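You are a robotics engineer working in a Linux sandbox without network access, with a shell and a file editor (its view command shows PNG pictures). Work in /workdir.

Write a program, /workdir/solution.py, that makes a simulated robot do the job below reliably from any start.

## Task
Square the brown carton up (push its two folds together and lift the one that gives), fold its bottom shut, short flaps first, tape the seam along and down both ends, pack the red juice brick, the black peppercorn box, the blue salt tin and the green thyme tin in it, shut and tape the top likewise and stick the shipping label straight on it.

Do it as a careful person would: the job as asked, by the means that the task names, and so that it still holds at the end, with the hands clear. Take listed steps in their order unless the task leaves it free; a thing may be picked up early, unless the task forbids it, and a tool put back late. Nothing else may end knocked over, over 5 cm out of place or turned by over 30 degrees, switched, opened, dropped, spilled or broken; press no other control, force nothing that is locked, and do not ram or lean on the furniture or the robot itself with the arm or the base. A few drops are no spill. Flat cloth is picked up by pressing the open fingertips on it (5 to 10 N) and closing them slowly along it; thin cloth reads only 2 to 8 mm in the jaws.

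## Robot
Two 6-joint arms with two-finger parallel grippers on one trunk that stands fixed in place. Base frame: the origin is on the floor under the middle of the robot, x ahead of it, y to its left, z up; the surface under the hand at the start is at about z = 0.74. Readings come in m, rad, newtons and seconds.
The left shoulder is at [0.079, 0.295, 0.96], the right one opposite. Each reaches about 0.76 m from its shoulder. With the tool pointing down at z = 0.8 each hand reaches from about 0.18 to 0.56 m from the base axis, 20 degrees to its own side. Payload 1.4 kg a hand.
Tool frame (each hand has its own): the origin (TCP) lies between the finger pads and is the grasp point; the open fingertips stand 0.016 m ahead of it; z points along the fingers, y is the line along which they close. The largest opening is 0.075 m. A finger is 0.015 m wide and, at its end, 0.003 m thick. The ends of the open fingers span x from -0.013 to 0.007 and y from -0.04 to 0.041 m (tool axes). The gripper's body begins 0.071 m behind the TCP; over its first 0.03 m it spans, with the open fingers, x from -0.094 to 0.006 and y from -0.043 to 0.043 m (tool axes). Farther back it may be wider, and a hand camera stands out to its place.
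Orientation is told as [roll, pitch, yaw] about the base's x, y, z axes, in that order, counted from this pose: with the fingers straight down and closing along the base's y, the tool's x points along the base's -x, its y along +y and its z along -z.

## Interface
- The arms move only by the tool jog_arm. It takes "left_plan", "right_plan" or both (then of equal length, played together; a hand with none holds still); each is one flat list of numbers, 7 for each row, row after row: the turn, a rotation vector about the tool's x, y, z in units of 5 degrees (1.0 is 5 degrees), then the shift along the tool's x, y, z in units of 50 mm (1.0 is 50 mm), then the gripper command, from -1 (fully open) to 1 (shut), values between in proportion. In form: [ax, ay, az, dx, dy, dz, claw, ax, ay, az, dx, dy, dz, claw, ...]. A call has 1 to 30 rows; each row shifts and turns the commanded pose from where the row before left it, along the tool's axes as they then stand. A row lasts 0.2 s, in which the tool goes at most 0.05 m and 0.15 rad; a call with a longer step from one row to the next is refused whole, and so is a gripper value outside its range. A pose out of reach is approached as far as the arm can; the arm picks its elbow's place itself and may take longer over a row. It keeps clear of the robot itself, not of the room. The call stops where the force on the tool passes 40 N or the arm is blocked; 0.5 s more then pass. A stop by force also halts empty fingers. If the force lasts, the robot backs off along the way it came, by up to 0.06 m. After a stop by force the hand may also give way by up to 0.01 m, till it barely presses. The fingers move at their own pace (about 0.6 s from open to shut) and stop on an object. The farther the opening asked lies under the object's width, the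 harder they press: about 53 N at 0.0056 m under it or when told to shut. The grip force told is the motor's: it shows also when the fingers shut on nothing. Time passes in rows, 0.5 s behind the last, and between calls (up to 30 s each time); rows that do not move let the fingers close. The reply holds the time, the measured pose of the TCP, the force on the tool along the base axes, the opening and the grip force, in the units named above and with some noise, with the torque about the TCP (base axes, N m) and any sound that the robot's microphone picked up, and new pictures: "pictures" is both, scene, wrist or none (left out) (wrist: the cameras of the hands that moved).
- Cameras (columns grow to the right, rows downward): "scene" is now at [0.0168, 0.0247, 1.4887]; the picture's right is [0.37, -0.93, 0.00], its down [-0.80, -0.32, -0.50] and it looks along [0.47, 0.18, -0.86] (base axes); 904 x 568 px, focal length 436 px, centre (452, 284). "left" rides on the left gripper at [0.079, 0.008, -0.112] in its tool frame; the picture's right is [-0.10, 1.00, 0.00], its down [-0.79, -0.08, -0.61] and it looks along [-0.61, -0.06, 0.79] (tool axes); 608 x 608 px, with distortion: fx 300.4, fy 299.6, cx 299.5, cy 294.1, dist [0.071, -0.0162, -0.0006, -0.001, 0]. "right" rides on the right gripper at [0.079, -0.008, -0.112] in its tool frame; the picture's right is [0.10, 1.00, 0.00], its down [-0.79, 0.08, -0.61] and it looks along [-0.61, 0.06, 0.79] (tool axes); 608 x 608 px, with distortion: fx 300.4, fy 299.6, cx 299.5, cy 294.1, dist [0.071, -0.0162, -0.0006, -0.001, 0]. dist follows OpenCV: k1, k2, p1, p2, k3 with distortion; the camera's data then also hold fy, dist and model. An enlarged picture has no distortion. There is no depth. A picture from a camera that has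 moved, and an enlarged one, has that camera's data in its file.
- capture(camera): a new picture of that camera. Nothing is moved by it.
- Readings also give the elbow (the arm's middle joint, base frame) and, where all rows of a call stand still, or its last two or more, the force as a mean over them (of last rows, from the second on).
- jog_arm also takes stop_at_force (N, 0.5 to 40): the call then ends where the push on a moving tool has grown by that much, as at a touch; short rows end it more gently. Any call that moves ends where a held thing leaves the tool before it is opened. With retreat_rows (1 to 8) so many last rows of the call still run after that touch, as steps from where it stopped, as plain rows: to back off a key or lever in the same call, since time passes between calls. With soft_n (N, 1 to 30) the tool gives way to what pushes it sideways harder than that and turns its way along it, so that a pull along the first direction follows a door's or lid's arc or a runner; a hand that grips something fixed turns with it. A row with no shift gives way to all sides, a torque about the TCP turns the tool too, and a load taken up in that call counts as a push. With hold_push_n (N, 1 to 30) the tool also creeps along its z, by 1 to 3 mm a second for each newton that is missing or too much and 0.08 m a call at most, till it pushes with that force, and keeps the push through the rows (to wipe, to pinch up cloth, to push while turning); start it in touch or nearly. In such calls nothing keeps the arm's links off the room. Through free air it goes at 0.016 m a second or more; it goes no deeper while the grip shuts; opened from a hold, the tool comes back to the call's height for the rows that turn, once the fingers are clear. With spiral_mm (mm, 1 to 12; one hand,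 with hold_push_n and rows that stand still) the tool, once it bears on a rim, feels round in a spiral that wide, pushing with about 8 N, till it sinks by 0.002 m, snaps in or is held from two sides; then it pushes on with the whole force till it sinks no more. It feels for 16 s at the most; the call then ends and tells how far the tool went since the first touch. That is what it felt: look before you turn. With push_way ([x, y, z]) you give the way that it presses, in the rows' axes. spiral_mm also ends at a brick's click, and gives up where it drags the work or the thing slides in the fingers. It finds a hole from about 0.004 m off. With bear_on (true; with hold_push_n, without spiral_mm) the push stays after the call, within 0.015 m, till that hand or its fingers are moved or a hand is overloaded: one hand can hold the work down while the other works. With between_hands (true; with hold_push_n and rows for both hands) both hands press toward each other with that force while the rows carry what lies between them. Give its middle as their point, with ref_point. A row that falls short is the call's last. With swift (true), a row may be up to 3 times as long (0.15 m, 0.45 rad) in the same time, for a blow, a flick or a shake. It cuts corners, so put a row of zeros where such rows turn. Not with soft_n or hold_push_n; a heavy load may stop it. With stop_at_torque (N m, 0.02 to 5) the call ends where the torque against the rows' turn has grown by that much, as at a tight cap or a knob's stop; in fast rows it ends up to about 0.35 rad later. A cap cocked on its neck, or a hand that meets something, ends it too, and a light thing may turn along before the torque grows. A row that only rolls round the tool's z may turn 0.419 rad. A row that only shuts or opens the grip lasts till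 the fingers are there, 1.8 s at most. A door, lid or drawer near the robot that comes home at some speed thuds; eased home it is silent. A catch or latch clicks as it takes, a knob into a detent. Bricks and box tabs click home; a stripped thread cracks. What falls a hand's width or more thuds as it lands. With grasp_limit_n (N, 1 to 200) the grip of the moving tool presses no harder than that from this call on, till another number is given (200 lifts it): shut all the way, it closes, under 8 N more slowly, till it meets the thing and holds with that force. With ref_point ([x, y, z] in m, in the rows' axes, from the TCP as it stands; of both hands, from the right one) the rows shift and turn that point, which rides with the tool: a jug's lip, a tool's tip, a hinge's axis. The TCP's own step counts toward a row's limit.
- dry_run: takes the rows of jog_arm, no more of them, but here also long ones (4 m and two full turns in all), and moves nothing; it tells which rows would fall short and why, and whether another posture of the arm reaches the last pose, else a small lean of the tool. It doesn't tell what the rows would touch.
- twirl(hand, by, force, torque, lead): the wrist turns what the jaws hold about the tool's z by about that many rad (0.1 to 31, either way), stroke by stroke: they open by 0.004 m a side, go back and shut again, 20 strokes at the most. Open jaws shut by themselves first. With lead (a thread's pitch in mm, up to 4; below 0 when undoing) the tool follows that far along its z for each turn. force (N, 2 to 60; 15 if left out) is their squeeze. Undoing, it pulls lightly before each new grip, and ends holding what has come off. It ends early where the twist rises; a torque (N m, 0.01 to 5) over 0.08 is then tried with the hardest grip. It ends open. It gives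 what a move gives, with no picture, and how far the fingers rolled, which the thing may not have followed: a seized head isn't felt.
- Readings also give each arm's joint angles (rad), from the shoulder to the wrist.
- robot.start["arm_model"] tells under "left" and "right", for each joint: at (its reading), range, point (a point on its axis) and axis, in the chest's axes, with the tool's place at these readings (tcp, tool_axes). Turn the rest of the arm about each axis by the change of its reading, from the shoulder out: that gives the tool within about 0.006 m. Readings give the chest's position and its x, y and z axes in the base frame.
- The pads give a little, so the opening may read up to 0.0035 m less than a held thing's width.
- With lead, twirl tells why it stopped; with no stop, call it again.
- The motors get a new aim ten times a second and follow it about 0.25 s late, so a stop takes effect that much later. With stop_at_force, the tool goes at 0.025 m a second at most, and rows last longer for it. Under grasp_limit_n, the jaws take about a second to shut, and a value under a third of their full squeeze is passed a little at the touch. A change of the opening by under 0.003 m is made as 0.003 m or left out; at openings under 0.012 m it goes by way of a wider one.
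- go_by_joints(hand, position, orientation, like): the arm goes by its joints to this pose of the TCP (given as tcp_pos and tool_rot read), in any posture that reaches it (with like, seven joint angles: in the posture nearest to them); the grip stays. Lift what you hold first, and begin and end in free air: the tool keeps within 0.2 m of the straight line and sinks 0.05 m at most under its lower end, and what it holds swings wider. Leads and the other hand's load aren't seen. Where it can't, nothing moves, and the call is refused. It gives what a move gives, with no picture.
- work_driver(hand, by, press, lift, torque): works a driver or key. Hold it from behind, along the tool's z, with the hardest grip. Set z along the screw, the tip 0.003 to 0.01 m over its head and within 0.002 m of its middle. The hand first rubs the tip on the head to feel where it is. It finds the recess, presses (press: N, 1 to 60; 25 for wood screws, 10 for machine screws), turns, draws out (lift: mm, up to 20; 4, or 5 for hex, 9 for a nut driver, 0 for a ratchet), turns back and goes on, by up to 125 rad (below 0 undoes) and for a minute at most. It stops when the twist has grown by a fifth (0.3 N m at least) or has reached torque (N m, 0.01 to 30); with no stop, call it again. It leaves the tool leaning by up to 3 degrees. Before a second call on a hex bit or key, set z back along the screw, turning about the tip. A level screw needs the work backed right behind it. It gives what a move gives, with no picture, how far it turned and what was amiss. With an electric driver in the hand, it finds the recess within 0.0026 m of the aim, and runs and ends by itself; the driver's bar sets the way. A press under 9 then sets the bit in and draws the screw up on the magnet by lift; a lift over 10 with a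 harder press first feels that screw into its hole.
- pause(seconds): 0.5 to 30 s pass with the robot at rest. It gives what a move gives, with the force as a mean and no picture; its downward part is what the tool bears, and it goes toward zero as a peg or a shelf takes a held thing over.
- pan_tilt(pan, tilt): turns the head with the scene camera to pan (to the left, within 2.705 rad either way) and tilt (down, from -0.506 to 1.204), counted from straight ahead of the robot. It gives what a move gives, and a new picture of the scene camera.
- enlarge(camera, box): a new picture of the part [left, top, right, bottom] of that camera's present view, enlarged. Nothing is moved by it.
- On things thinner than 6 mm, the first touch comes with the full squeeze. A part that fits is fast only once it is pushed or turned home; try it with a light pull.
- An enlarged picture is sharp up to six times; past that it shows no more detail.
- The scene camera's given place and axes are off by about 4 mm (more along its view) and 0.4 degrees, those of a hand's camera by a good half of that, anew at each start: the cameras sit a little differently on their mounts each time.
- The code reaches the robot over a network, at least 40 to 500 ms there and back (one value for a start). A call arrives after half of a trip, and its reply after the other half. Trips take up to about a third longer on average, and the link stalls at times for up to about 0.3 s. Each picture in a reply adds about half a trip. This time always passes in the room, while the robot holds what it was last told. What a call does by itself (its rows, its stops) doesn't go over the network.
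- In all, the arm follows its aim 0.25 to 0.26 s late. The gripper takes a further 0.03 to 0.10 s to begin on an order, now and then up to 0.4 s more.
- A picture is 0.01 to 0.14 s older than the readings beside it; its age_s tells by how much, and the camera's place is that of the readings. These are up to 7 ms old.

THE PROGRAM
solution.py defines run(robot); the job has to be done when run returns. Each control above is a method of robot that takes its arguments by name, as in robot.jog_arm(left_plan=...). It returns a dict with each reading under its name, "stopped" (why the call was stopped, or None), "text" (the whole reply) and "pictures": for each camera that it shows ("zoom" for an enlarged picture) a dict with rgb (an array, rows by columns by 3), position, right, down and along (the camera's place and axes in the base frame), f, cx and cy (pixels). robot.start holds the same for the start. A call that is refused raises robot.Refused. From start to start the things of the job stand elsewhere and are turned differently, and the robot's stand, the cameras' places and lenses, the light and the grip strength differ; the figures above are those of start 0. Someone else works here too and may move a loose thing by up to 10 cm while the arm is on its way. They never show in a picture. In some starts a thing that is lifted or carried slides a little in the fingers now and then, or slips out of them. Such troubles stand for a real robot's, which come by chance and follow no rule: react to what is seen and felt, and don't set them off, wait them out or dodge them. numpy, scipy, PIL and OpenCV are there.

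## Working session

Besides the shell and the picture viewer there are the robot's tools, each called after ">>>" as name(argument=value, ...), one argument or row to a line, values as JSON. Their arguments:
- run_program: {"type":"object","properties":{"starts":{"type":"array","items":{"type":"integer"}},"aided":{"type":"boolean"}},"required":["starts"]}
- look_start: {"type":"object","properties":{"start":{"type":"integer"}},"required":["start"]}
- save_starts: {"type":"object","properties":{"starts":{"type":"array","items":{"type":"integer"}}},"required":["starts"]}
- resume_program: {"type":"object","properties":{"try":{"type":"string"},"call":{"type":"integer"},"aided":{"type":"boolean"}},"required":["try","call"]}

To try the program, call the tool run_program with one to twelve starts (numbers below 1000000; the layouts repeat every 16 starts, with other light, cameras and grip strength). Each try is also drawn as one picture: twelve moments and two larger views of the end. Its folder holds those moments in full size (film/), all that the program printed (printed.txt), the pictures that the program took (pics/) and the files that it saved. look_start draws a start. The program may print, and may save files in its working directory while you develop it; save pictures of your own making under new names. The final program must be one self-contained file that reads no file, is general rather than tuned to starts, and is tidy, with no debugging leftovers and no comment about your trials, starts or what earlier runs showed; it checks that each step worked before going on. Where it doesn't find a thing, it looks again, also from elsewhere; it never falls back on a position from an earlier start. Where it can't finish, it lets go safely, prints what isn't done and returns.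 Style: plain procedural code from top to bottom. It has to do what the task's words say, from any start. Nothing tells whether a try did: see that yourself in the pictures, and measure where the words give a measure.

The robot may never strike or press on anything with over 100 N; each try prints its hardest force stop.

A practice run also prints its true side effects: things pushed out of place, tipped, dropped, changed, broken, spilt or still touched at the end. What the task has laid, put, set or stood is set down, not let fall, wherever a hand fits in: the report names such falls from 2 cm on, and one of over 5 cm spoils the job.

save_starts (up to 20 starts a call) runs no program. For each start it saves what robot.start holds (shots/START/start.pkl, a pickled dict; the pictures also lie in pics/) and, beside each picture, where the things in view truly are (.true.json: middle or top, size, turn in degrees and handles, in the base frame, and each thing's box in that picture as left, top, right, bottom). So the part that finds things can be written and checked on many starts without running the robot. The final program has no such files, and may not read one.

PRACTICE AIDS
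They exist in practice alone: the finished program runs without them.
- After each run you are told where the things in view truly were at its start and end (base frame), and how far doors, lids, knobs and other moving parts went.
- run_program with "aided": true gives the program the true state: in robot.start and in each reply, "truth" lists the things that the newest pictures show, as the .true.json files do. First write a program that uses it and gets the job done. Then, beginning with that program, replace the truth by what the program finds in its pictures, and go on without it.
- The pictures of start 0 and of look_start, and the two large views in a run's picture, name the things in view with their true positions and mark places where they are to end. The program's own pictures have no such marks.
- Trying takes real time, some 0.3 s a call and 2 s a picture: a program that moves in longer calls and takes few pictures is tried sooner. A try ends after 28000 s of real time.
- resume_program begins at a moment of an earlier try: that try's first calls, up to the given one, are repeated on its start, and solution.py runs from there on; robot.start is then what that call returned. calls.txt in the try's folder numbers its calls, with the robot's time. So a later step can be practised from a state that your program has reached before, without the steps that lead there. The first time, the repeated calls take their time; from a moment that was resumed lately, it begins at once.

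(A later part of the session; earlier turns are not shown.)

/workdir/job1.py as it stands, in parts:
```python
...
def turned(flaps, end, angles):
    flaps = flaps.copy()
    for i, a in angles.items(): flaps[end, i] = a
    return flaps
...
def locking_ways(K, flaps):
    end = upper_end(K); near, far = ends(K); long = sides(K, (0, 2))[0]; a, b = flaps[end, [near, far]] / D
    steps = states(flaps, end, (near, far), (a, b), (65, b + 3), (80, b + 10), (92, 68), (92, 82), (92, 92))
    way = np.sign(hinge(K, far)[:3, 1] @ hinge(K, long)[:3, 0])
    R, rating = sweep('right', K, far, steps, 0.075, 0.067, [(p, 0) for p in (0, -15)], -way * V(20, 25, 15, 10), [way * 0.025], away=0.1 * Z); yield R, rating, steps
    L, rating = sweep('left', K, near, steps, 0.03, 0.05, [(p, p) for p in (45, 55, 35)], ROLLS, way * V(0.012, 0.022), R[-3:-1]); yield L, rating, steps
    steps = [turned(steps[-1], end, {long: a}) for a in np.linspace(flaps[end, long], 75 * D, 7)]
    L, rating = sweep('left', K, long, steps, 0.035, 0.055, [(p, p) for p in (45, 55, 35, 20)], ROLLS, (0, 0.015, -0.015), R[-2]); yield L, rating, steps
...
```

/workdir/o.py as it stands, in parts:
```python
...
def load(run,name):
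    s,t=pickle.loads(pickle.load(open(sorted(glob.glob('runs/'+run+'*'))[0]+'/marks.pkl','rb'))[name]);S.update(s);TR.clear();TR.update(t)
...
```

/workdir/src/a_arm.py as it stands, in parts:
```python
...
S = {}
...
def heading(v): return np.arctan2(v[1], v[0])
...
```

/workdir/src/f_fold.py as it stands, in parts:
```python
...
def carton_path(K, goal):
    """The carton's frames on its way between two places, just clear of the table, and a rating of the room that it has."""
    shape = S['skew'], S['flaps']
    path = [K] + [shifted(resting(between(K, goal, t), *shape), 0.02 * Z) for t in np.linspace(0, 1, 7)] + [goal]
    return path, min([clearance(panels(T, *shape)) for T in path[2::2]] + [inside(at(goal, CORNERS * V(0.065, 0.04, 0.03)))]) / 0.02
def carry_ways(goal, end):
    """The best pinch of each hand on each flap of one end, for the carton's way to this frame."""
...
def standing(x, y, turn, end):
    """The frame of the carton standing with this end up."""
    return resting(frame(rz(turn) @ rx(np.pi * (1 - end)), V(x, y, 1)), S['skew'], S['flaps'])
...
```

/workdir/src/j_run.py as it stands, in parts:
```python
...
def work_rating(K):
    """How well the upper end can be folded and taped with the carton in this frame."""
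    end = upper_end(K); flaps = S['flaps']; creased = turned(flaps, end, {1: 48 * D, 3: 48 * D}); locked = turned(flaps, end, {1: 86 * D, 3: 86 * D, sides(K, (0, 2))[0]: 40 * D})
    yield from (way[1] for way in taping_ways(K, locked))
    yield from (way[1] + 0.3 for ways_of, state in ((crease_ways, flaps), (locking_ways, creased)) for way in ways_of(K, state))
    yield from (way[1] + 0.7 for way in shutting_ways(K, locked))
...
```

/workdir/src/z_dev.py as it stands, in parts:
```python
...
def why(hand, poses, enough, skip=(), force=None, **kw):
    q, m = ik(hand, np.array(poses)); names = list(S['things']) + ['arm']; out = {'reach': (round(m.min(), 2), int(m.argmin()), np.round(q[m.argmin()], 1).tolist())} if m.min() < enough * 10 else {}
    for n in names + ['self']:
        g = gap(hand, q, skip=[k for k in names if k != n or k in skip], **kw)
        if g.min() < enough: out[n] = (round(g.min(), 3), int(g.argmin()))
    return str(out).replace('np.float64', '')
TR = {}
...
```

```bash
cd /workdir; cat src/g_tape.py src/h_pack.py src/i_label.py
```

```text
# ---- taping
END = LENGTH / 2 + BOARD
def seam(K):
    """The frame on the middle of the upper seam: x along it toward the robot, z up."""
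    return frame(rz(heading(-np.sign(K[0, 0]) * K[:3, 0])), K[:3, 3] + (HEIGHT / 2 + BOARD) * Z)
def gun_pose(p, tilt):
    """The hand's pose in the seam's frame, with the gun's roller at this place and its handle tilted forward."""
    R = ry(tilt * D) @ np.column_stack([-Z, -X, Y])
    return frame(R, p - R @ ROLLER) @ (S['grip'] if S['held']['right'] is not None else GRIPS[0])
def roller(H): return at(inv(H) @ pose('right') @ inv(S['grip']), ROLLER)
def press_roller(H, p, tilt, force, hold):
    """Bring the roller to this place with this force, while the left hand holds the carton against it; gives the force still wanting."""
    F = H[:3, :3] @ force; point = at(inv(S['grip']), ROLLER); aims = {'right': bear('right', H @ gun_pose(p, tilt), F, point)}
    if hold is not None: aims['left'] = bear('left', hold, -0.8 * F * V(1, 1, 0) - 16 * Z)
    r = play(aims, 0.05)
    P('  roller', np.round(roller(H), 3), np.round(p, 3), round(tilt), np.round(force, 1), np.round(H[:3, :3].T @ felt('right', point), 1), 'L', np.round(at(inv(H), tip('left')), 3), re.findall('heard.*', r['text'])); show()  # dev
def wanting(H, error):
    """The force that moves the roller by this much."""
    J = H[:3, :3].T @ jacobian('right', joints('right'), at(inv(S['grip']), ROLLER))[:3]
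    return np.linalg.solve(J / STIFF @ J.T, error)
def roll(H, into, step, goal, tilt, hold):
    """Roll along a face of the carton in steps, keeping to the seam's line, till the roller has come as far as goal."""
    start = roller(H); way = unit(step); force = 6 * into + V(0.7, 0, 2) * way; free = 1 - np.abs(into)
    for _ in range(30):
        left = goal - dot(roller(H), way)
        if left < 0.003: return
        p = roller(H) * V(1, 0, 1) + way * min(left, norm(step)); press_roller(H, p, tilt(p), force, hold)
        if dot(roller(H) - start, into) > 0.02: raise Failed('the roller has run off the carton')
        force = 6 * into + free * np.clip(force + V(0.6, 0.4, 0.6) * wanting(H, free * (p - roller(H))), V(-3, -2, -5), V(3, 2, 5))
    raise Failed('the roller is stuck')
def hover(H, p, tilt, hold, near):
    """Bring the roller to this place through the air."""
    force = 0 * Z
    for _ in range(5):
        press_roller(H, p, tilt, force, hold)
        if (np.abs(p - roller(H)) < near).all(): return force
        force = force + 0.8 * wanting(H, p - roller(H))
    return force
def taping_ways(K, flaps):
    """The right hand's way with the gun, and the left hand's holds on the near end and on the far end of the seam."""
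    H = seam(K); carton = panels(K, S['skew'], turned(flaps, upper_end(K), dict.fromkeys(range(4), 90 * D))); held = S['held']['right']; r = END + 0.012
    way = [gun_pose(V(x, 0, z), tilt) for x, z, tilt in ((-r - 0.035, -0.047, 3), (-r, 0.022, 3), (0.06 - r, 0.012, 3), (0, 0.012, 20), (r, 0.012, 52), (r, -0.055, 52), (r, -0.055, 25), (r + 0.03, 0.045, 25))]
    if held is None: carry('right', inv(GRIPS[0]), GUN_BALLS)
    rated = [pick('right', H, ways(lambda: way), 0.012, width=0.022, skip=['carton', 'arm'])]; Q = ik('right', H @ np.array(way))[0]
    for other, rise, places, sides, towards in ((Q[:3], 0.07, (0.07, 0.08, 0.06), [0], [180]), (Q[4:7], 0.035, (-0.04, -0.07, -0.01, 0.02), (0, -0.018, -0.036), range(60, 241, 30))):
        options = ways(lambda x, y, lean, toward, camera: [tool(lean, toward, camera, x, y, z) for z in (rise, 0)], places, sides, (20, 12), towards, (180, 0))
        rated.append(pick('left', H, options, 0.015, width=0.06, touch=['carton'], other=other, carton=carton))
    S['held']['right'] = held
    return rated
def hold_long_flaps(H, hold):
    """Catch both long flaps with the left hand's open fingers, and press them shut."""
    K = S['K']; end = upper_end(K); first = np.clip(S['flaps'][end, [0, 2]].min(), 35 * D, 70 * D)
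    on_both = lambda angle, width, more=0: shifted(hold, ((WIDTH - width) / 2 / np.tan(angle) + more) * Z)
    travel('left', on_both(first, 0.075, 0.035), 0.075); servo('left', on_both(first, 0.075, 0.022))
    for a, width, force in ((first, 0.075, 2), ((first + 70 * D) / 2, 0.064, 6), (72 * D, 0.05, 10), (90 * D, 0.044, 16)):
        push('left', on_both(a, width), -force * Z, widths={'left': width})
        loc(H, round(a / D))  # dev
    if at(inv(H), tip('left'))[2] > 0.008: raise Failed('the long flaps do not shut')
    set_carton(K, S['skew'], turned(S['flaps'], end, dict.fromkeys(range(4), 90 * D)))
def lift_off(hand, T, away=0.06 * Z): push(hand, T, 0 * Z, 0.1); go(hand, shifted(T, away))
def tape():
    """Roll the gun up the far wall, along the seam and down the near wall, and cut the tape."""
    H = seam(S['K']); A = H[:3, :3]; _, ((_, hold), _), ((above, far_hold), _) = best(*taping_ways(S['K'], S['flaps']))
    hold_long_flaps(H, hold); p = V(-END - 0.012, 0, -0.047); upright = lambda p: 3; S['heard'] = ''
    travel('right', H @ gun_pose(p - 0.035 * X, 3), speed=0.15); servo('right', H @ gun_pose(p - 0.012 * X, 3))
    press_roller(H, p, 3, 6 * X, hold); roll(H, X, 0.008 * Z, -0.014, upright, hold); far = roller(H)[0]; near = far + 2 * END + 0.022
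    press_roller(H, roller(H), 3, 0.5 * X + 1.5 * Z, hold); hover(H, V(far, 0, 0.022), 3, hold, V(0.02, 0.02, 0.005))
    force = hover(H, V(far + 0.022, 0, 0.02), 3, hold, V(0.005, 0.006, 0.01)); press_roller(H, V(far + 0.022, 0, 0.011), 3, force * X - 6 * Z, hold)
    if roller(H)[2] < -0.003: raise Failed('the roller has missed the top')
    roll(H, -Z, 0.014 * X, far + 0.06, upright, hold); press_roller(H, roller(H), 3, -8 * Z, None); lift_off('left', hold, A @ V(0.02, 0, 0.06)); park('left')
    roll(H, -Z, 0.014 * X, near - 0.028, lambda p: np.interp(p[0], (-0.04, END - 0.02), (3, 52)), None); top = roller(H)[2]
    hold = far_hold; travel('left', above, 0.05); go('left', hold); push('left', hold, -16 * Z)
    hover(H, V(near, 0, top), 52, hold, V(0.004, 0.01, 0.01)); hover(H, V(near, 0, top - 0.026), 52, hold, V(0.008, 0.005, 0.005))
    press_roller(H, V(near - 0.004, 0, top - 0.026), 52, -6 * X, hold); roll(H, -X, -0.009 * Z, 0.063 - top, lambda p: 52, hold); p = roller(H)
    P(S['heard'])  # dev
    whole = 'snap' not in S['heard'] and S['heard'].count('rip') >= 8; S['heard'] = ''
    for tilt in (44, 36, 29, 22):
        press_roller(H, p, tilt, -4 * X, hold)
        if 'snap' in S['heard']: break
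    press_roller(H, p + 0.03 * X, tilt, 0 * X, hold); go('right', H @ gun_pose(p + V(0.03, 0, 0.1), tilt)); lift_off('left', hold)
    if not whole: raise Failed('the tape has not run from end to end')
def tape_seam():
    """Take the gun from its place, tape the upper seam, and put the gun back."""
    end = upper_end(S['K']); S['taped'] = False
    def run_tape():
        locate('gun'); take_gun(GRIPS[0]); tape(); S['taped'] = True; park('left'); put_back('right')
    persist(run_tape, lambda: measure(1, long_flaps(end, 8)) and S['taped'] and S['flaps'][end, [0, 2]].min() > 78 * D)
# ---- packing
FLOOR = TABLE + 2 * BOARD + 0.001
SLOTS = {'red juice brick': (-0.05, 0.034), 'black peppercorn box': (-0.05, -0.034), 'blue salt tin': (0.035, 0.034), 'green thyme tin': (0.035, -0.034)}
def bending_ways(K, flaps, i, angle):
    boards = panels(K, S['skew'], flaps); F, half = boards.pop(8 + (i + 2) % 4); sense = np.sign(angle)
    steps = [turned(flaps, 1, {i: a}) for a in np.linspace(flaps[1, i], angle * D, 9)]
    def way(*how):
        T = pinch(half[0], *how)
        return [shifted(T, -0.05 * T[:3, 2]), T]
    R, rating = pick('right', F, ways(way, (1, -1), (120, 105, 135), half[0] - V(0.012, 0.027), (1, -1)), 0.012, width=0.03, skip=['arm'], carton=boards); yield R, rating, steps
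    pitches = [(p, q) for p in (55, 45) for q in (40, 50)] if sense > 0 else [(p, q) for p in (0, -10, -20, -30) for q in (-20, -30)]
    L, rating = sweep('left', K, i, steps, 0.02, 0.058, pitches, ROLLS, (0, -0.02, 0.02), R, V(-0.04, 0, 0.13) if i % 2 else V(0, 0, 0.09), sense); yield L, rating, steps
def bend_flap(i, angle):
    """Hold the carton by the opposite top flap, and bend this one to this angle, from which it springs back."""
    K = S['K']; ((above, hold), _, steps), (L, _, _) = best(*bending_ways(K, S['flaps'], i, angle))
    travel('right', above, 0.03); go('right', hold, speed=0.06); servo('right', hold, limit=4); jaws('right', 0)
    if opening('right') < 0.001: raise Failed('the flap is not in the hand')
    travel('left', L[0], 0.02); follow(K, {'left': (i, L, 0.02, 5 if i % 2 else 7)}, steps, hold, np.sign(angle))
    go('left', L[-3], L[-4], L[-5], L[-1]); push('right', hold, 0 * Z); jaws('right', 0.03); go('right', above)
    set_carton(K, S['skew'], turned(steps[-1], 1, {i: min(angle, 0) / 2 * D}))
def bend(i, angle):
    persist(lambda: bend_flap(i, angle), lambda: measure(1, some_flaps(1, [i], 10)) and (S['flaps'][1, i] < -25 * D if angle < 0 else S['flaps'][1, i] > -15 * D))
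def item_grip(half, lean, turn):
    """The hand's pose in an item's frame: the jaws close along its y, on its upper part."""
    return frame(rz(turn * D), 0 * Z) @ tool(lean, 0, 180, (half[0] - half[1]) * 0.5, 0, half[2] - 0.02)
def item_balls(half): return np.column_stack([np.vstack([CORNERS, CORNERS[::2] * V(1, 0, 1), CORNERS[::2] * V(0, 1, 1)]) * (half - 0.006), np.full(16, 0.006)])
def jaws_for(half): return min(2 * half[1] + 0.022, 0.075)
def packing_ways(name, lean):
    """The best way to take this item with the fingers leaning so far, and to set it into the carton."""
    G, half = S['things'][name][0]; K = S['K']; grip = item_grip(half, lean, 0)
    turns = range(0, 360, 20) if abs(half[0] - half[1]) < 0.001 else (0, 180)
    yield pick('left', G, ways(lambda t: [shifted(item_grip(half, lean, t), z * Z) for z in (0.08, 0)], turns), 0.008, width=jaws_for(half), skip=[name])
    def way(tilt, pitch, turn, du):
        T = frame(rx(tilt * D) @ ry(pitch * D) @ rz(turn * D), V(*SLOTS[name], FLOOR - TABLE + half[2] + 0.015) + du * X) @ grip; entry = tool(15, 0, 180, -0.06, 0, 0.215)
        over = shifted(T, V(0, -T[1, 2] * 0.03, 0.04))
        return [entry, tool(15, 0, 180, -0.02, 0, 0.16), between(tool(15, 0, 180, -0.02, 0, 0.16), over, 0.6), over, T]
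    options = ways(way, np.sign(SLOTS[name][1]) * V(12, 17, 22), (0, 6, -6, 12), (0, 10, -10), (0, 0.006, -0.006)); carry('left', inv(grip), item_balls(half))
    rated = pick('left', place(*K[:2, 3], heading(np.sign(K[0, 0]) * K[:3, 0])), options, 0.01, width=2 * half[1] + 0.008, skip=[name]); carry('left', None, None)
    yield rated
def put_in(name):
    """Take an item gently with the left hand, and set it down in its corner of the carton."""
    locate(name); lean, rating = search(lambda a: (r for _, r in packing_ways(name, a)), (0, 8, 15, 22, -8, 32), np.arange(6) * 0.02)
    ((above, grip), _), (way, _) = best(*packing_ways(name, lean)); G, half = S['things'][name][0]; held = inv(item_grip(half, lean, 0))
    take('left', name, inv(G) @ grip, jaws_for(half), 2 * half[1], 10); carry('left', held, item_balls(half)); S['load']['left'] = Z, 0 * Z
    go('left', shifted(pose('left'), 0.08 * Z)); travel('left', way[0], speed=0.15); go('left', way[1]); servo('left', way[1], 1); go('left', *way[2:4], speed=0.08); servo('left', way[3], limit=6)
    go('left', shifted(way[4], -0.008 * Z), speed=0.05); T = pose('left') @ held
    loc(np.eye(4), name)  # dev
    if T[2, 3] > FLOOR + half[2] + 0.022 or opening('left') < half[1]: raise Failed('the %s does not get to the bottom' % name)
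    release('left', 2 * half[1] + 0.01); S['packed'].append(name)
    S['things'].setdefault('packed', []).append(box(frame(rz(heading(T[:3, 0])), V(*T[:2, 3], FLOOR + half[2])), *2 * half))
    go('left', *way[::-1])
    P('   item', TR[name], np.round(T[:3, 3], 3))  # dev
def pack():
    """Spread the top flaps that are in the way, put the items in, and raise the near flap again."""
    near = ends(S['K'])[0]; S['packed'] = []
    bend(sides(S['K'], (0, 2))[0], -85); bend(near, -110)
    mark('spread')  # dev
    for name in SLOTS: persist(lambda: put_in(name), lambda: measure() and name in S['packed'])
    del S['things']['packed']
    mark('filled')  # dev
    bend(near, 55)
# ---- the label
def label_grip(lean, camera, x=0.0, z=0.0):
    """A pose in the label's frame with the jaws on its near end."""
    return tool(lean, 0, camera, 0.016 - LABEL[0] / 2 + x, 0, z)
def label_spot():
    """The frame that the label is to have on the left half of the top."""
    return seam(S['K']) @ frame(rz(np.pi), -0.032 * Y)
def label_ways(camera):
    """The left hand's ways to peel the label off and to lay it down, far end first."""
    free = LABEL[0] - 0.016; peel = (-0.045, 0), (0, 0), (-0.005, 0.03), (-0.03, 0.09)
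    lay = [(free - np.sqrt(free ** 2 - min(z, 0.05) ** 2), z) for z in (0.075, 0.05, 0.035, 0.02, 0.006)] + [(-0.04, 0.015)]
    yield pick('left', S['at']['label'], ways(lambda lean: [label_grip(lean, camera, *p) for p in peel], (70, 65, 60, 52)), 0.01, width=0.03, touch=['label'])
    yield pick('left', label_spot(), ways(lambda lean: [label_grip(lean, camera, *p) for p in lay], (62, 56, 50)), 0.006, width=0, touch=['carton'])
def dabs(*places):
    """The right hand's poses over and on these places of the label."""
    options = ways(lambda lean, toward, camera: [tool(lean, toward, camera, x, y, z) for x, y in places for z in (0.025, 0)], (12, 5), (90, 45, 0, 135), range(0, 360, 45))
    return best(pick('right', label_spot(), options, 0.015, width=0.03, touch=['carton']))[0][0].reshape(-1, 2, 4, 4)
def lay_label():
    """Peel the label off its feeder, lay it on the carton, and hold it there while the fingers let go."""
    locate('label'); S['things']['label'].pop()
    ((near, grip, *lift), _), ((above, *lay, off), _) = best(*label_ways(search(lambda camera: (r for _, r in label_ways(camera)), (90, -90), (0, 0.01))[0]))
    travel('left', near, 0.03); servo('left', near); was = S['at']['label']
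    if not check('label', [close_up(was[:3, 3], 0.1)], 0.012, 0.5) or norm((S['at']['label'] - was)[:3, 3]) > 0.006: raise Failed('the label is not where it was')
    S['things']['label'].pop(); go('left', grip, speed=0.05); servo('left', grip, limit=5); jaws('left', 0); go('left', *lift, speed=0.06)
    lab('lifted')  # dev
    if opening('left') < 0.0002: raise Failed('the label is not in the hand')
    carry('left', np.eye(4), np.array([(x, 0, z, 0.03) for x in (-0.015, 0.015) for z in (0.04, 0.07)])); travel('left', above, speed=0.15); carry('left', None, None); servo('left', above)
    lab('above')  # dev
    go('left', *lay, speed=0.04); servo('left', lay[-1], limit=5); (over, hold), = dabs((0.035, 0))
    lab('laid')  # dev
    travel('right', over, 0.03); servo('right', shifted(hold, 0.012 * Z)); push('right', hold, -6 * Z)
    play({'left': bear('left', shifted(lay[-1], 0.004 * Z))}, widths={'left': 0.014}); go('left', off, speed=0.04); park('left'); lift_off('right', hold, 0.03 * Z)
    lab('free')  # dev
def label_lies():
    """Look whether the label lies straight on the top."""
    measure(); goal = label_spot(); T, share = refine([close_up(goal[:3, 3], 0.14)], 'white', KINDS['label'][3], goal, 0.02)
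    P('  label lies', round(share, 2), np.round(at(inv(goal), T[:3, 3]), 3), round(heading((inv(goal) @ T)[:3, 0]) / D, 1))  # dev
    return share > 0.5 and norm((T - goal)[:3, 0]) < 10 * D
def stick_label():
    persist(lay_label, label_lies); spots = dabs(*[(x, y) for x in (0.035, 0, -0.035) for y in (0.015, -0.015)]); travel('right', spots[0][0], 0.03)
    for over, on in spots: go('right', over); push('right', on, -5 * Z); push('right', over, 0 * Z)
    lab('dabbed')  # dev
    if not label_lies(): raise Failed('the label does not lie straight')
def lab(tag):  # dev
    T = label_spot(); t = truth().get('shipping label')
    P('   label', tag, t and (np.round(at(inv(T), t['centre']), 3), round(t['yaw'] + 90 - heading(T[:3, 0]) / D), t['tilt'], t['foot_top_z']), 'tip', np.round(at(inv(T), tip('left')), 3), np.round(felt('left'), 1), opening('left'))
```

```bash
cd /workdir; ls runs | tail -12; grep -vE '^(#|      )' runs/086_start16/log.txt | sed -n '/BEGIN squaring/,$p' | sed 's/  */ /g' | cut -c1-200 | head -60
```

```text
085_start19
085_start20
085_start23
085_start31
086_start16
086_start17
086_start19
086_start20
086_start22
086_start23
086_start26
086_start31
BEGIN squaring the carton up 108 166
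 shares [0.9]
 == measured 0.90 front wall err None K [ 0.406 -0.086 0.746] long axis 54.8 skew 1.7 [[1, 0, 1, 0], [0, -1, -1, 0]]
 T None 
STEP part_walls 110 166
 search 0.85 price 0.41
 opening spot [ 0.48 -0.03] 11 0.85
 chose left [46, -20] -0.0428 {'plate': ((-0.043), 1)}
 chose right [90, 120, 25] 0.015 {}
 chose right [60, 70, 90] 0.0113 {'plate': ((0.011), 1)}
 search -68.59 price 0.08
 chose left [-60, -0.03] -1.0289 {'reach': ((-0.29), 0, [-0.4, 1.4, 0.2, 1.6, -0.1, -0.2]), 'label': ((-0.021), 9), 'green thyme tin': ((0.001), 9)}
 chose right [42, 100, 90] 0.0119 {'plate': ((0.012), 2)}
 search 1 price 0.09
 search 1 price 0.00
 chose right [array([ 0. , -0.21, 0. ]), 0, 40] 0.015 {}
 chose left [array([-0.09 , 0.065, 0. ]), 0, -40] 0.015 {}
 T dragged ([0.479, -0.029, 0.742], -78.0, 0) 
 shares [0.95]
 == measured 0.95 front wall err [ 1. 1. -0.] K [ 0.495 -0.102 0.746] long axis 102.1 skew 1.9 [[1, 0, 1, 0], [1, -1, 0, 0]]
 T ([0.479, -0.029, 0.742], -78.0, 0) 
 chose left [50, -20] 0.015 {}
 chose right [70, 0, 17] 0.015 {}
 chose right [42, 70, 90] 0.012 {}
 search 0.49 price 0.17
 chose left [-90, -0.03] 0.015 {}
 chose right [42, 70, 90] 0.0059 {'reach': ((0.06), 0, [-0.2, 1.3, 0.5, 1.3, 0.9, -0.1])}
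 chose left [50, -20] 0.015 {}
 chose right [70, 0, 17] 0.015 {}
 chose right [42, 70, 90] 0.012 {}
 T edge ([0.48, -0.029, 0.745], -79.0, 2) 
 T flap ([0.485, -0.028, 0.745], -80.0, 2) bbf:-6
 T flap ([0.492, -0.025, 0.745], -81.0, 2) bbf:-15
 T flap ([0.493, -0.025, 0.745], -82.0, 2) bbf:-30
 T flap ([0.493, -0.025, 0.745], -82.0, 2) bbf:-45
 T flap ([0.493, -0.025, 0.745], -82.0, 2) bbf:-25
 T flap ([0.493, -0.025, 0.745], -82.0, 2) bbf:-25
 T in ([0.493, -0.025, 0.745], -82.0, 2) bbf:-18
 T in ([0.493, -0.025, 0.745], -82.0, 2) bbf:-14
 T in ([0.493, -0.025, 0.745], -82.0, 2) bbf:-13
 T pinned ([0.495, -0.026, 0.742], -83.0, 1) bbf:-5
 T wedged ([0.495, -0.026, 0.743], -83.0, 2) 
 shares [0.61]
 == measured 0.64 front wall err [ 2. 2. -1.] K [ 0.506 -0.098 0.747] long axis 96.7 skew 3.0 [[1, 0, -65, 0], [1, -1, 0, 0]]
 T ([0.495, -0.026, 0.743], -83.0, 2) 
 chose right [48, 80, 90] 0.012 {}
 T lift None bbf:-2 fbf:3 lbf:-2 rbf:3
 T lift None bbf:-4 fbf:8 lbf:-7
 T lift None bbf:-5 fbf:9 lbf:-8
 T lift None bbf:-6 fbf:10 lbf:-9
 shares [0.01 0.02]
 == measured 0.06 front wall err None K [ 0.506 -0.095 0.765] long axis 96.7 skew 17.0 [[1, 0, -40, 0], [1, -1, 0, 0]]
 T None bbf:7 lw:4 rbf:-6 rw:4
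STEP part_walls 182 285
 search 0.34 price 0.33
 opening spot [ 0.48 -0.005] 3 0.34
 chose left [46, -20] 0.015 {}
 chose right [70, 180, 17] 0.0105 {'carton': ((0.012), 1), 'arm': ((0.01), 1)}
 chose right [42, 80, 90] 0.012 {}
 search 0.72 price 0.20
```

```bash
cd /workdir; sed -n '/T edge/,/T wedged/p' runs/086_start16/log.txt | sed 's/  */ /g' | cut -c1-170 | grep -v '^#' | head -30; echo; for s in 22 17 23 31; do echo == $s;  grep -vE '^(#|      )' runs/086_start$s/log.txt | sed -n '/BEGIN squaring/,$p' | grep -E 'T (flap|in|pinned|wedged|edge)' | sed 's/.*) //' | tr '\n' '|' | cut -c1-420; echo; done
```

```text
 T edge ([0.48, -0.029, 0.745], -79.0, 2) 
 l [-0.127 -0.128 0.002] [3.7 0.5 0.3] r [-0.006 -0.178 0.007] [ 0.7 0.8 -13.8]
 T flap ([0.485, -0.028, 0.745], -80.0, 2) bbf:-6
 l [-0.123 -0.125 0.012] [1.9 1.7 2.6] r [-0.005 -0.179 0.007] [ 0.6 0.8 -14. ]
 T flap ([0.492, -0.025, 0.745], -81.0, 2) bbf:-15
 l [-0.118 -0.121 0.024] [0.3 2.1 5.4] r [-0.003 -0.178 0.007] [ 0.2 0.4 -13.3]
 T flap ([0.493, -0.025, 0.745], -82.0, 2) bbf:-30
 l [-0.11 -0.121 0.043] [0.5 1.3 6.1] r [-0.003 -0.178 0.007] [ 0.1 0.4 -13.3]
 T flap ([0.493, -0.025, 0.745], -82.0, 2) bbf:-45
 l [-0.098 -0.122 0.058] [1. 0.1 5.9] r [-0.003 -0.178 0.007] [ 0.1 0.4 -13.2]
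 T flap ([0.493, -0.025, 0.745], -82.0, 2) bbf:-25
 l [-0.067 -0.121 0.09 ] [-1.3 0.1 2.9] r [-0.003 -0.178 0.007] [ 0.1 0.4 -13.3]
 T flap ([0.493, -0.025, 0.745], -82.0, 2) bbf:-25
 l [-0.068 -0.13 0.096] [ 0.8 -0.4 -1.2] r [-0.003 -0.178 0.007] [ 0.1 0.4 -13.3]
 T in ([0.493, -0.025, 0.745], -82.0, 2) bbf:-18
 l [-0.095 -0.095 0.031] [-2.3 1. 1.7] r [-0.003 -0.178 0.007] [ 0.1 0.4 -13.3]
 T in ([0.493, -0.025, 0.745], -82.0, 2) bbf:-14
 l [-0.077 -0.072 0.023] [ 0.2 0.7 -1.8] r [-0.003 -0.178 0.007] [ 0.1 0.3 -13.3]
 T in ([0.493, -0.025, 0.745], -82.0, 2) bbf:-13
 l [-0.054 -0.072 0.016] [ 2.8 -0.4 -5.7] r [-0.003 -0.178 0.007] [ 0.1 0.3 -13.3]
 T pinned ([0.495, -0.026, 0.742], -83.0, 1) bbf:-5
 l [-0.06 -0.073 0.011] [ 0.1 0.1 -12.3] r [-0.009 -0.18 0.046] [-0.7 -1.2 3.2]
 T wedged ([0.495, -0.026, 0.743], -83.0, 2) 

== 22
|bbf:-7|bbf:-16|bbf:-30|bbf:-49|bbf:-60|bbf:-79|bbf:-38|bbf:-19|bbf:-4|||bbf:-12|bbf:-19|bbf:-24|bbf:-30|bbf:-47|bbf:-60|bbf:-75|bbf:-49|bbf:-43|bbf:-50|bbf:-51|bbf:-62 lw:17 rw:17|

== 17
|bbf:-6|bbf:-16|bbf:-28|bbf:-47|bbf:-60|bbf:-30|bbf:-27|bbf:-14|bbf:-10|||bbf:-10|bbf:-10|bbf:-26|bbf:-41|bbf:-59|bbf:-65|bbf:-45|bbf:-37|bbf:-46|bbf:-46|bbf:-60 lw:15 rw:15|

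== 23
|bbf:-5|bbf:-13|bbf:-31|bbf:-49|bbf:-25|bbf:-25|bbf:-18|bbf:-13|bbf:-15|bbf:-13|bbf:-8|bbf:-10|bbf:-10|bbf:-20|bbf:-43|bbf:-61|bbf:-66|bbf:-40|bbf:-36|bbf:-46|bbf:-46|bbf:-60 lw:15|

== 31
|bbf:-8|bbf:-13|bbf:-24|bbf:-44|bbf:-63|bbf:-30|bbf:-26|bbf:-19|bbf:-10|bbf:-5||bbf:-11|bbf:-20|bbf:-24|bbf:-32|bbf:-44|bbf:-60|bbf:-30|bbf:-25|bbf:-18|bbf:-10|bbf:-6||bbf:-11|bbf:-11|bbf:-25|bbf:-45|bbf:-58|bbf:-76|bbf:-50|bbf:-46|bbf:-52|bbf:-52|bbf:-61 fbf:-3 lw:17 rw:17|
```

```bash
cd /workdir; grep -vE '^(#|      )' runs/086_start22/log.txt | sed -n '/MARK opened/,$p' | sed 's/  */ /g; s/np.float64//g' | cut -c1-190 | head -90
```

```text
MARK opened 229
STEP bend_walls 229 344
 search 0.4 price 0.12
 chose left [-90, -0.03] 0.0059 {'reach': ((0.12), 9, [0.2, 1.0, 1.1, 1.4, -0.8, 0.3]), 'label': ((0.011), 8), 'red juice brick': ((0.006), 8)}
 chose right [42, 70, 90] 0.012 {}
 shift [-0.03 -0.052 0. ]
 T 4 ([0.513, 0.112, 0.742], -91.0, 0) bbf:-34 lw:25 rw:25
 T 5 ([0.487, 0.067, 0.742], -91.0, 0) bbf:-34 lw:21 rw:21
 T 13 ([0.487, 0.06, 0.742], -90.0, 0) bbf:-34 lw:46 rw:46
 T 12.8 ([0.49, 0.06, 0.755], -88.0, 7) bbf:-34 lw:49 rw:49
 T 10.3 ([0.49, 0.061, 0.762], -89.0, 11) bbf:-34 lw:50 rw:50
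 T 8.8 ([0.489, 0.064, 0.768], -89.0, 14) bbf:-34 lw:52 rw:52
 T 7.8 ([0.489, 0.072, 0.771], -90.0, 15) bbf:-34 lw:54 rw:54
 T 10.3 ([0.489, 0.072, 0.771], -90.0, 15) bbf:-34 lw:56 rw:56
 T 12.8 ([0.489, 0.072, 0.771], -90.0, 15) bbf:-34 lw:56 rw:56
 T 15.3 ([0.489, 0.072, 0.769], -90.0, 14) bbf:-34 lw:57 rw:57
TROUBLE the walls do not give
!! stopped in row 3 (right hand): the held thing left the tool; the commanded pose is now the measured one
 ft [0.1, 1.6, -0.1] [0.0, -1.0, 0.1]
 chose left [1, 0] 0.005 {}
 chose right [1, 0] 0.005 {}
sync left [-1. 0. 0.9] 382.3 t: 382.3
left_tcp_pos: [0.3082, 0.3756, 1.1536]
left_tool_rot: [-0.007, -0.738, 0.302]
left_ft_force: [-1.5, -0.7, -4.0]
left_moment: [-0.02, -0.08, -
sync right [-0.6 0.2 0.3] 385.8 t: 385.8
left_tcp_pos: [0.3083, 0.3756, 1.1539]
left_tool_rot: [-0.007, -0.74, 0.302]
left_ft_force: [-0.6, -1.0, -3.8]
left_moment: [-0.04, -0.1, -0.
 shares [0.94 0.94]
 == measured 0.94 front wall err [-0. -0. -0.] K [0.463 0.05 0.805] long axis 80.8 skew 55.4 [[1, -1, -44, 0], [1, 0, 0, 0]]
 T ([0.47, 0.092, 0.742], -99.0, 0) 
STEP bend_walls 257 386
 search 1 price 0.17
 chose left [-75, -0.03] 0.015 {}
 chose right [42, 90, 90] 0.012 {}
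 shift [ 0.03 -0.078 0. ]
 T 4 ([0.471, 0.098, 0.742], -99.0, 0) bbf:-33 lw:57 rw:57
 T 5 ([0.487, 0.018, 0.742], -99.0, 0) bbf:-33 lw:58 rw:58
 T 9.5 ([0.487, 0.013, 0.742], -99.0, 0) bbf:-33 lw:76 rw:76
 T 8.4 ([0.484, 0.0, 0.743], -99.0, 1) bbf:-33 lw:93 rw:93
 T 7.6 ([0.482, -0.005, 0.743], -99.0, 1) bbf:-33 lw:102 rw:102
 T 7.1 ([0.48, -0.003, 0.744], -99.0, 1) bbf:-33 lw:110 rw:110
 T [ 0. -0.033 0.134] ([0.481, -0.003, 0.742], -100.0, 0) bbf:-33 lw:127 rw:127
 T [ 0. -0.014 0.121] ([0.48, -0.004, 0.742], -100.0, 0) bbf:-33 lw:135 rw:135
 T [0. 0.003 0.104] ([0.483, 0.001, 0.742], -100.0, 0) bbf:-33 lw:135 rw:135
 T [ 0. -0.023 0.128] ([0.482, -0.008, 0.742], -100.0, 0) bbf:-33 lw:133 rw:133
 T [ 0. -0.056 0.143] ([0.482, -0.008, 0.742], -100.0, 0) bbf:-33 lw:118 rw:118
 T [ 0. -0.089 0.148] ([0.482, -0.008, 0.742], -100.0, 0) bbf:-33 lw:104 rw:104
 shares [0.9 0.76]
 == measured 0.90 front wall err [ 0. 0. -0.] K [ 0.481 -0.012 0.818] long axis 80.0 skew 86.8 [[0, 0, -34, 1], [1, 1, 0, 1]]
 T ([0.482, -0.008, 0.742], -100.0, 0) 
MARK s3 282
BEGIN standing it bottom up 282 425
 search 0.59 price 0.18
STEP <lambda> 282 425
 chose left [-1, 105, 0.05, -1] -1.0515 {'reach': ((-0.52), 0, [-1.2, 1.5, 2.2, -2.1, 0.8, 1.5]), 'table': ((-0.043), 1), 'plate': ((-0.048), 0)}
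 chose right [1, 90, 0, 1] -1.0029 {'reach': ((-0.03), 10, [0.9, 0.3, 1.3, 1.6, 0.1, -1.9]), 'table': ((-0.043), 1), 'plate': ((-0.043), 0), 'carton': ((-0.0), 9)}
 chose left [1, 75, 0.05, 1] 0.0049 {'reach': ((0.05), 10, [-0.5, 0.3, 1.4, 1.5, -0.3, -1.7]), 'plate': ((0.008), 1)}
 chose right [-1, 90, 0, 1] -1.0212 {'reach': ((-0.21), 10, [0.9, 0.7, 0.7, 1.7, 0.1, -0.3]), 'table': ((-0.08), 1), 'plate': ((-0.037), 0)}
 chose left [-1, 45, 0, 1] 0.012 {}
 chose right [-1, 45, 0.05, -1] -1.121 {'reach': ((-1.21), 0, [1.1, 1.4, 0.3, 2.4, -0.8, 0.6]), 'table': ((-0.006), 1), 'plate': ((-0.006), 1), 'mast': ((-0.006), 1), 'carton': ((-0.018), 6)
 chose left [-1, 60, 0.05, -1] -1.0724 {'reach': ((-0.72), 7, [-0.5, 1.0, 0.2, 1.8, -0.3, -1.5]), 'plate': ((-0.007), 0), 'carton': ((-0.015), 8)}
 chose right [1, 90, 0, -1] -1.0721 {'reach': ((-0.72), 10, [0.5, 1.0, 0.3, 1.8, 0.0, -0.7]), 'table': ((-0.08), 1), 'plate': ((-0.058), 0), 'carton': ((-0.007), 8), 'gun': ((-0.007), 1)}
 move left [0.415 0.015 0.869] 162 0.59
 T down ([0.376, -0.054, 0.869], -18.0, 90) bbf:-34 lw:81 rw:81
 shares [0.89 0.23]
 == measured 0.89 front wall err [-0. 1. -0.] K [0.411 0.015 0.869] long axis 161.6 skew 80.7 [[0, -1, -34, -1], [1, 0, 0, 0]]
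 T ([0.376, -0.054, 0.869], -18.0, 90) bbf:-34 lw:81
 chose right [] 0.012 {}
 chose left [0.07, 0, 20, 180, 180] 0.015 {}
 chose left [-0.04, -0.018, 20, 150, 180] 0.015 {}
 chose right [(15, 15), -45, (-0.014643448001472485), 90] 0.008 {}
 chose left [(40, 40), 0, (-0.014643448001472485), -90] 0.008 {}
 chose right [(0, 0), (-20.0), (0.025), 90] 0.0079 {'reach': ((0.08), 7, [0.7, 0.7, 0.6, 1.5, 0.2, -0.4])}
 chose left [(55, 55), 0, (0.012), -90] 0.0077 {'arm': ((0.008), 2)}
 chose left [(55, 55), 15, 0, -90] -0.0095 {'arm': ((-0.01), 8)}
 chose left [(25, 10), 24, 0, -90] 0.008 {}
 chose right [(55, 55), 0, 0.03, 90] 0.008 {}
STEP <lambda> 296 453
 chose left [1, 45, 0.025, -1] 0.012 {}
 chose right [1, 45, 0.025, -1] 0.012 {}
 chose left [1, 60, 0.05, 1] 0.0057 {'reach': ((0.06), 10, [-0.3, 0.3, 1.5, 1.5, -0.5, -1.4]), 'carton': ((0.006), 2)}
 chose right [-1, 45, 0.05, 1] 0.012 {}
 chose left [-1, 45, 0, 1] 0.012 {}
 chose right [-1, -15, 0.05, 1] -1.0417 {'reach': ((-0.42), 0, [1.3, 1.2, 1.2, -2.0, -1.3, -1.6]), 'plate': ((0.002), 0), 'carton': ((-0.003), 9)}
 chose left [-1, 45, 0.05, -1] -1.0958 {'reach': ((-0.96), 10, [-0.3, 1.2, 0.2, 2.0, -0.8, -1.3]), 'carton': ((-0.008), 1)}
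 chose right [1, 45, 0.025, -1] 0.012 {}
```

```bash
cd /workdir; cat o.py; cat > t7.py <<'E'
from o import *
import sys,time
load(sys.argv[1],'s3'); S['quiet']=True; end=0
print({k:(np.round(T[:2,3],3).tolist(),round(heading(T[:3,0])/D)) for k,T in S['at'].items()})
for x in (0.40,0.415,0.43):
  for y in (-0.085,-0.045,-0.025,-0.005,0.015):
    K=standing(x,y,162*D,end)
    print(x,y,round(carton_path(S['K'],K)[1],2),np.round(list(work_rating(K)),1),round(max(w[1] for w in carry_ways(K,end)),2))
E
python t7.py 086_start22
```

```text
# offline helper: from o import *; load('082_start10','surveyed'); p=pic(file)
import json,glob,time,sys,pickle,re
for f in sorted(glob.glob('src/*.py')): exec(compile(open(f).read(),f,'exec'),globals())
def P(*a): print(*a)
def load(run,name):
    s,t=pickle.loads(pickle.load(open(sorted(glob.glob('runs/'+run+'*'))[0]+'/marks.pkl','rb'))[name]);S.update(s);TR.clear();TR.update(t)
def joints(h): return S['aim'][h]
def pic(f):
    p=json.load(open(f[:-4]+'.json'));p={k:(np.array(v) if isinstance(v,list) else v) for k,v in p.items()};p['rgb']=cv2.imread(f)[:,:,::-1].copy();p=picture(p)
    if 'zoom' in f or 'scene' in f: p['T']=p['T']@nudge(S.get('head',np.zeros(6)))
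    return p
{'carton': ([0.505, 0.1], 0), 'table': ([0.679, 0.056], 0), 'leaflet': ([0.804, -0.004], 0), 'label': ([0.65, 0.3], 0), 'red juice brick': ([0.398, 0.268], 4), 'blue salt tin': ([0.593, 0.441], -28), 'green thyme tin': ([0.487, 0.389], -14), 'black peppercorn box': ([0.411, 0.369], -179), 'gun': ([0.372, -0.255], -74)}
0.4 -0.085 -0.16 [1.  0.9 0.7 1.3 1.3 1.3 1.3 0.3 1.7 1.7] -0.16
0.4 -0.045 -0.16 [1.  1.  0.7 1.3 1.3 1.3 1.3 0.3 1.7 1.7] -0.16
0.4 -0.025 -0.16 [0.9 1.  0.7 1.3 1.3 1.3 1.3 0.3 1.7 1.7] -0.16
0.4 -0.005 -0.16 [0.7 1.  1.  1.3 1.3 1.3 1.3 0.3 1.7 1.7] -0.16
0.4 0.015 -0.16 [0.7 1.  1.  1.3 1.3 1.3 1.3 0.3 1.7 1.7] -0.16
0.415 -0.085 -0.41 [1.  0.7 0.5 1.3 1.3 1.3 1.3 0.3 1.7 1.7] -0.41
0.415 -0.045 0.46 [1.  1.  0.7 1.3 1.3 1.3 1.3 0.3 1.7 1.7] 0.46
0.415 -0.025 0.59 [1.  1.  0.7 1.3 1.3 1.3 1.3 0.3 1.7 1.7] 0.59
0.415 -0.005 0.59 [1.  1.  0.7 1.3 1.3 1.3 1.3 0.3 1.7 1.7] 0.59
0.415 0.015 0.59 [1.  1.  1.  1.1 1.3 1.3 1.3 1.1 1.7 1.7] 0.59
0.43 -0.085 -0.04 [ 1.   0.4 -1.6  1.3  1.3  1.3  1.3  0.3  1.7  1.7] -0.04
0.43 -0.045 0.7 [1.  1.  0.4 1.3 1.3 1.3 1.3 0.3 1.7 1.7] 0.7
0.43 -0.025 1.34 [1.  1.  0.5 1.3 1.3 1.3 1.3 0.3 1.7 1.7] 1.0
0.43 -0.005 1.34 [1.  1.  0.5 0.6 1.3 1.3 1.3 1.1 1.7 1.7] 1.0
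0.43 0.015 1.34 [1.  1.  0.5 0.4 1.3 1.3 1.3 0.7 1.7 1.7] 1.0
```

```bash
cd /workdir; ls runs/086_start22 | head -30; ls runs/086_start22/film
```

```text
calls.txt
film
film.png
fit_018_carton.jpg
fit_048_carton.jpg
fit_049_carton.jpg
fit_079_carton.jpg
fit_091_gun.jpg
fit_107_gun.jpg
fit_108.jpg
fit_145.jpg
fit_160.jpg
fit_173.jpg
fit_210.jpg
fit_228.jpg
fit_256.jpg
fit_281.jpg
fit_295.jpg
fit_309.jpg
fit_323.jpg
log.txt
marks.pkl
pics
printed.txt
solution.py
00_0s.png
01_16s.png
02_44s.png
03_83s.png
04_117s.png
05_156s.png
06_218s.png
07_307s.png
08_345s.png
09_387s.png
10_453s.png
11_491s.png
```

```bash
cd /workdir; cat > t7.py <<'E'
from o import *
import sys,time
load(sys.argv[1],'s3'); end=0
for sk in (87,82,92):
 S['skew']=sk*D
 for x,y in ((0.415,-0.045),(0.415,0.015)):
    K=standing(x,y,162*D,end); print(sk,x,y)
    list(locking_ways(K,turned(S['flaps'],0,{1:48*D,3:48*D})))
E
python t7.py 086_start22 | cut -c1-150; grep -n "def lock" -A22 job1.py | head -60
```

```text
87 0.415 -0.045
  chose right [(0, 0), np.float64(-20.0), np.float64(0.025), 90] 0.008 {}
  chose left [(45, 45), -15, np.float64(0.012), 90] 0.008 {}
  chose left [(55, 55), 15, 0, -90] 0.0004 {'arm': ((0.0), 7)}
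87 0.415 0.015
  chose right [(0, 0), np.float64(-25.0), np.float64(0.025), 90] 0.008 {}
  chose left [(45, 45), 0, np.float64(0.012), -90] 0.008 {}
  chose left [(55, 55), 15, 0, -90] 0.0067 {'arm': ((0.007), 7)}
82 0.415 -0.045
  chose right [(0, 0), np.float64(-20.0), np.float64(0.025), 90] 0.008 {}
  chose left [(55, 55), 0, np.float64(0.012), -90] 0.008 {}
  chose left [(55, 55), 15, 0, -90] -0.0073 {'arm': ((-0.007), 8)}
82 0.415 0.015
  chose right [(0, 0), np.float64(-25.0), np.float64(0.025), 90] 0.008 {}
  chose left [(55, 55), 0, np.float64(0.012), -90] 0.008 {}
  chose left [(55, 55), 15, 0, -90] -0.002 {'arm': ((-0.002), 7)}
92 0.415 -0.045
  chose right [(0, 0), np.float64(-20.0), np.float64(0.025), 90] 0.008 {}
  chose left [(45, 45), -15, np.float64(0.012), 90] 0.008 {}
  chose left [(55, 55), 15, 0, -90] 0.0059 {'arm': ((0.006), 6)}
92 0.415 0.015
  chose right [(0, 0), np.float64(-20.0), np.float64(0.025), 90] 0.0076 {'reach': ((0.08), 7, [0.6, 0.6, 0.7, 1.5, 0.3, -0.6])}
  chose left [(45, 45), 0, np.float64(0.012), -90] 0.008 {}
  chose left [(55, 55), 15, 0, -90] 0.0059 {'arm': ((0.006), 6)}
171:def locking_ways(K, flaps):
172-    end = upper_end(K); near, far = ends(K); long = sides(K, (0, 2))[0]; a, b = flaps[end, [near, far]] / D
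173-    steps = states(flaps, end, (near, far), (a, b), (65, b + 3), (80, b + 10), (92, 68), (92, 82), (92, 92))
174-    way = np.sign(hinge(K, far)[:3, 1] @ hinge(K, long)[:3, 0])
175-    R, rating = sweep('right', K, far, steps, 0.075, 0.067, [(p, 0) for p in (0, -15)], -way * V(20, 25, 15, 10), [way * 0.025], away=0.1 * Z); yield R, rating, steps
176-    L, rating = sweep('left', K, near, steps, 0.03, 0.05, [(p, p) for p in (45, 55, 35)], ROLLS, way * V(0.012, 0.022), R[-3:-1]); yield L, rating, steps
177-    steps = [turned(steps[-1], end, {long: a}) for a in np.linspace(flaps[end, long], 75 * D, 7)]
178-    L, rating = sweep('left', K, long, steps, 0.035, 0.055, [(p, p) for p in (45, 55, 35, 20)], ROLLS, (0, 0.015, -0.015), R[-2]); yield L, rating, steps
179:def lock_short_flaps():
180-    """Hold both short flaps down with the right hand's open fingers, and fold a long flap over them."""
181-    K = S['K']; end = upper_end(K); near, far = ends(K); long = sides(K, (0, 2))[0]
182-    (R, _, short), (L, _, _), (M, _, first) = locking_ways(K, S['flaps'])
183-    travel('right', R[0], 0.075); travel('left', L[0], 0.03); servo('right', shifted(R[1], hinge(K, far)[:3, :3] @ V(-0.008, 0, 0.008)))
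184-    follow(K, {'left': (near, L, 0.03, 5), 'right': (far, R, 0.075, 3)}, short)
185-    push('right', R[-2], -7 * Z); go('left', L[-1]); set_carton(K, S['skew'], first[0])
186-    loc(K, 'held')  # dev
187-    call('capture', camera='right')  # dev
188-    travel('left', M[0], 0.035); follow(K, {'left': (long, M, 0.035, 5)}, first, R[-2])
189-    go('right', R[-1]); park('right'); H = hinge(K, long)[:3, :3]
190-    push('left', shifted(M[-2], H @ V(0.002, 0, -0.016)), -8 * Z)
191-    loc(K, 'over')  # dev
192-    go('left', M[-2], M[-3], M[-1])
193-    set_carton(K, S['skew'], turned(short[-1], end, {long: 40 * D, near: 86 * D, far: 86 * D}))
194-def shutting_ways(K, flaps):
195-    end = upper_end(K); left, right = sides(K, (0, 2))
196-    steps = [turned(flaps, end, {left: a}) for a in np.linspace(flaps[end, left], 90 * D, 4)]
197-    L, rating = sweep('left', K, left, steps, 0.02, 0.05, [(p, 10) for p in (25, 10)], (0, 12, -12, 24, -24), (0, -0.02, 0.02, -0.04, 0.04)); yield L, rating, steps
198-    steps = [turned(steps[-1], end, {right: a}) for a in np.linspace(flaps[end, right], 90 * D, 7)]
199-    R, rating = sweep('right', K, right, steps, 0.03, 0.052, [(p, p) for p in (45, 55, 35)], ROLLS, (0, 0.015, -0.015, 0.03, -0.03), L[-2]); yield R, rating, steps
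200-def shut_long_flaps():
201-    """Hold the carton by the long flap that is down, and fold the other."""
```

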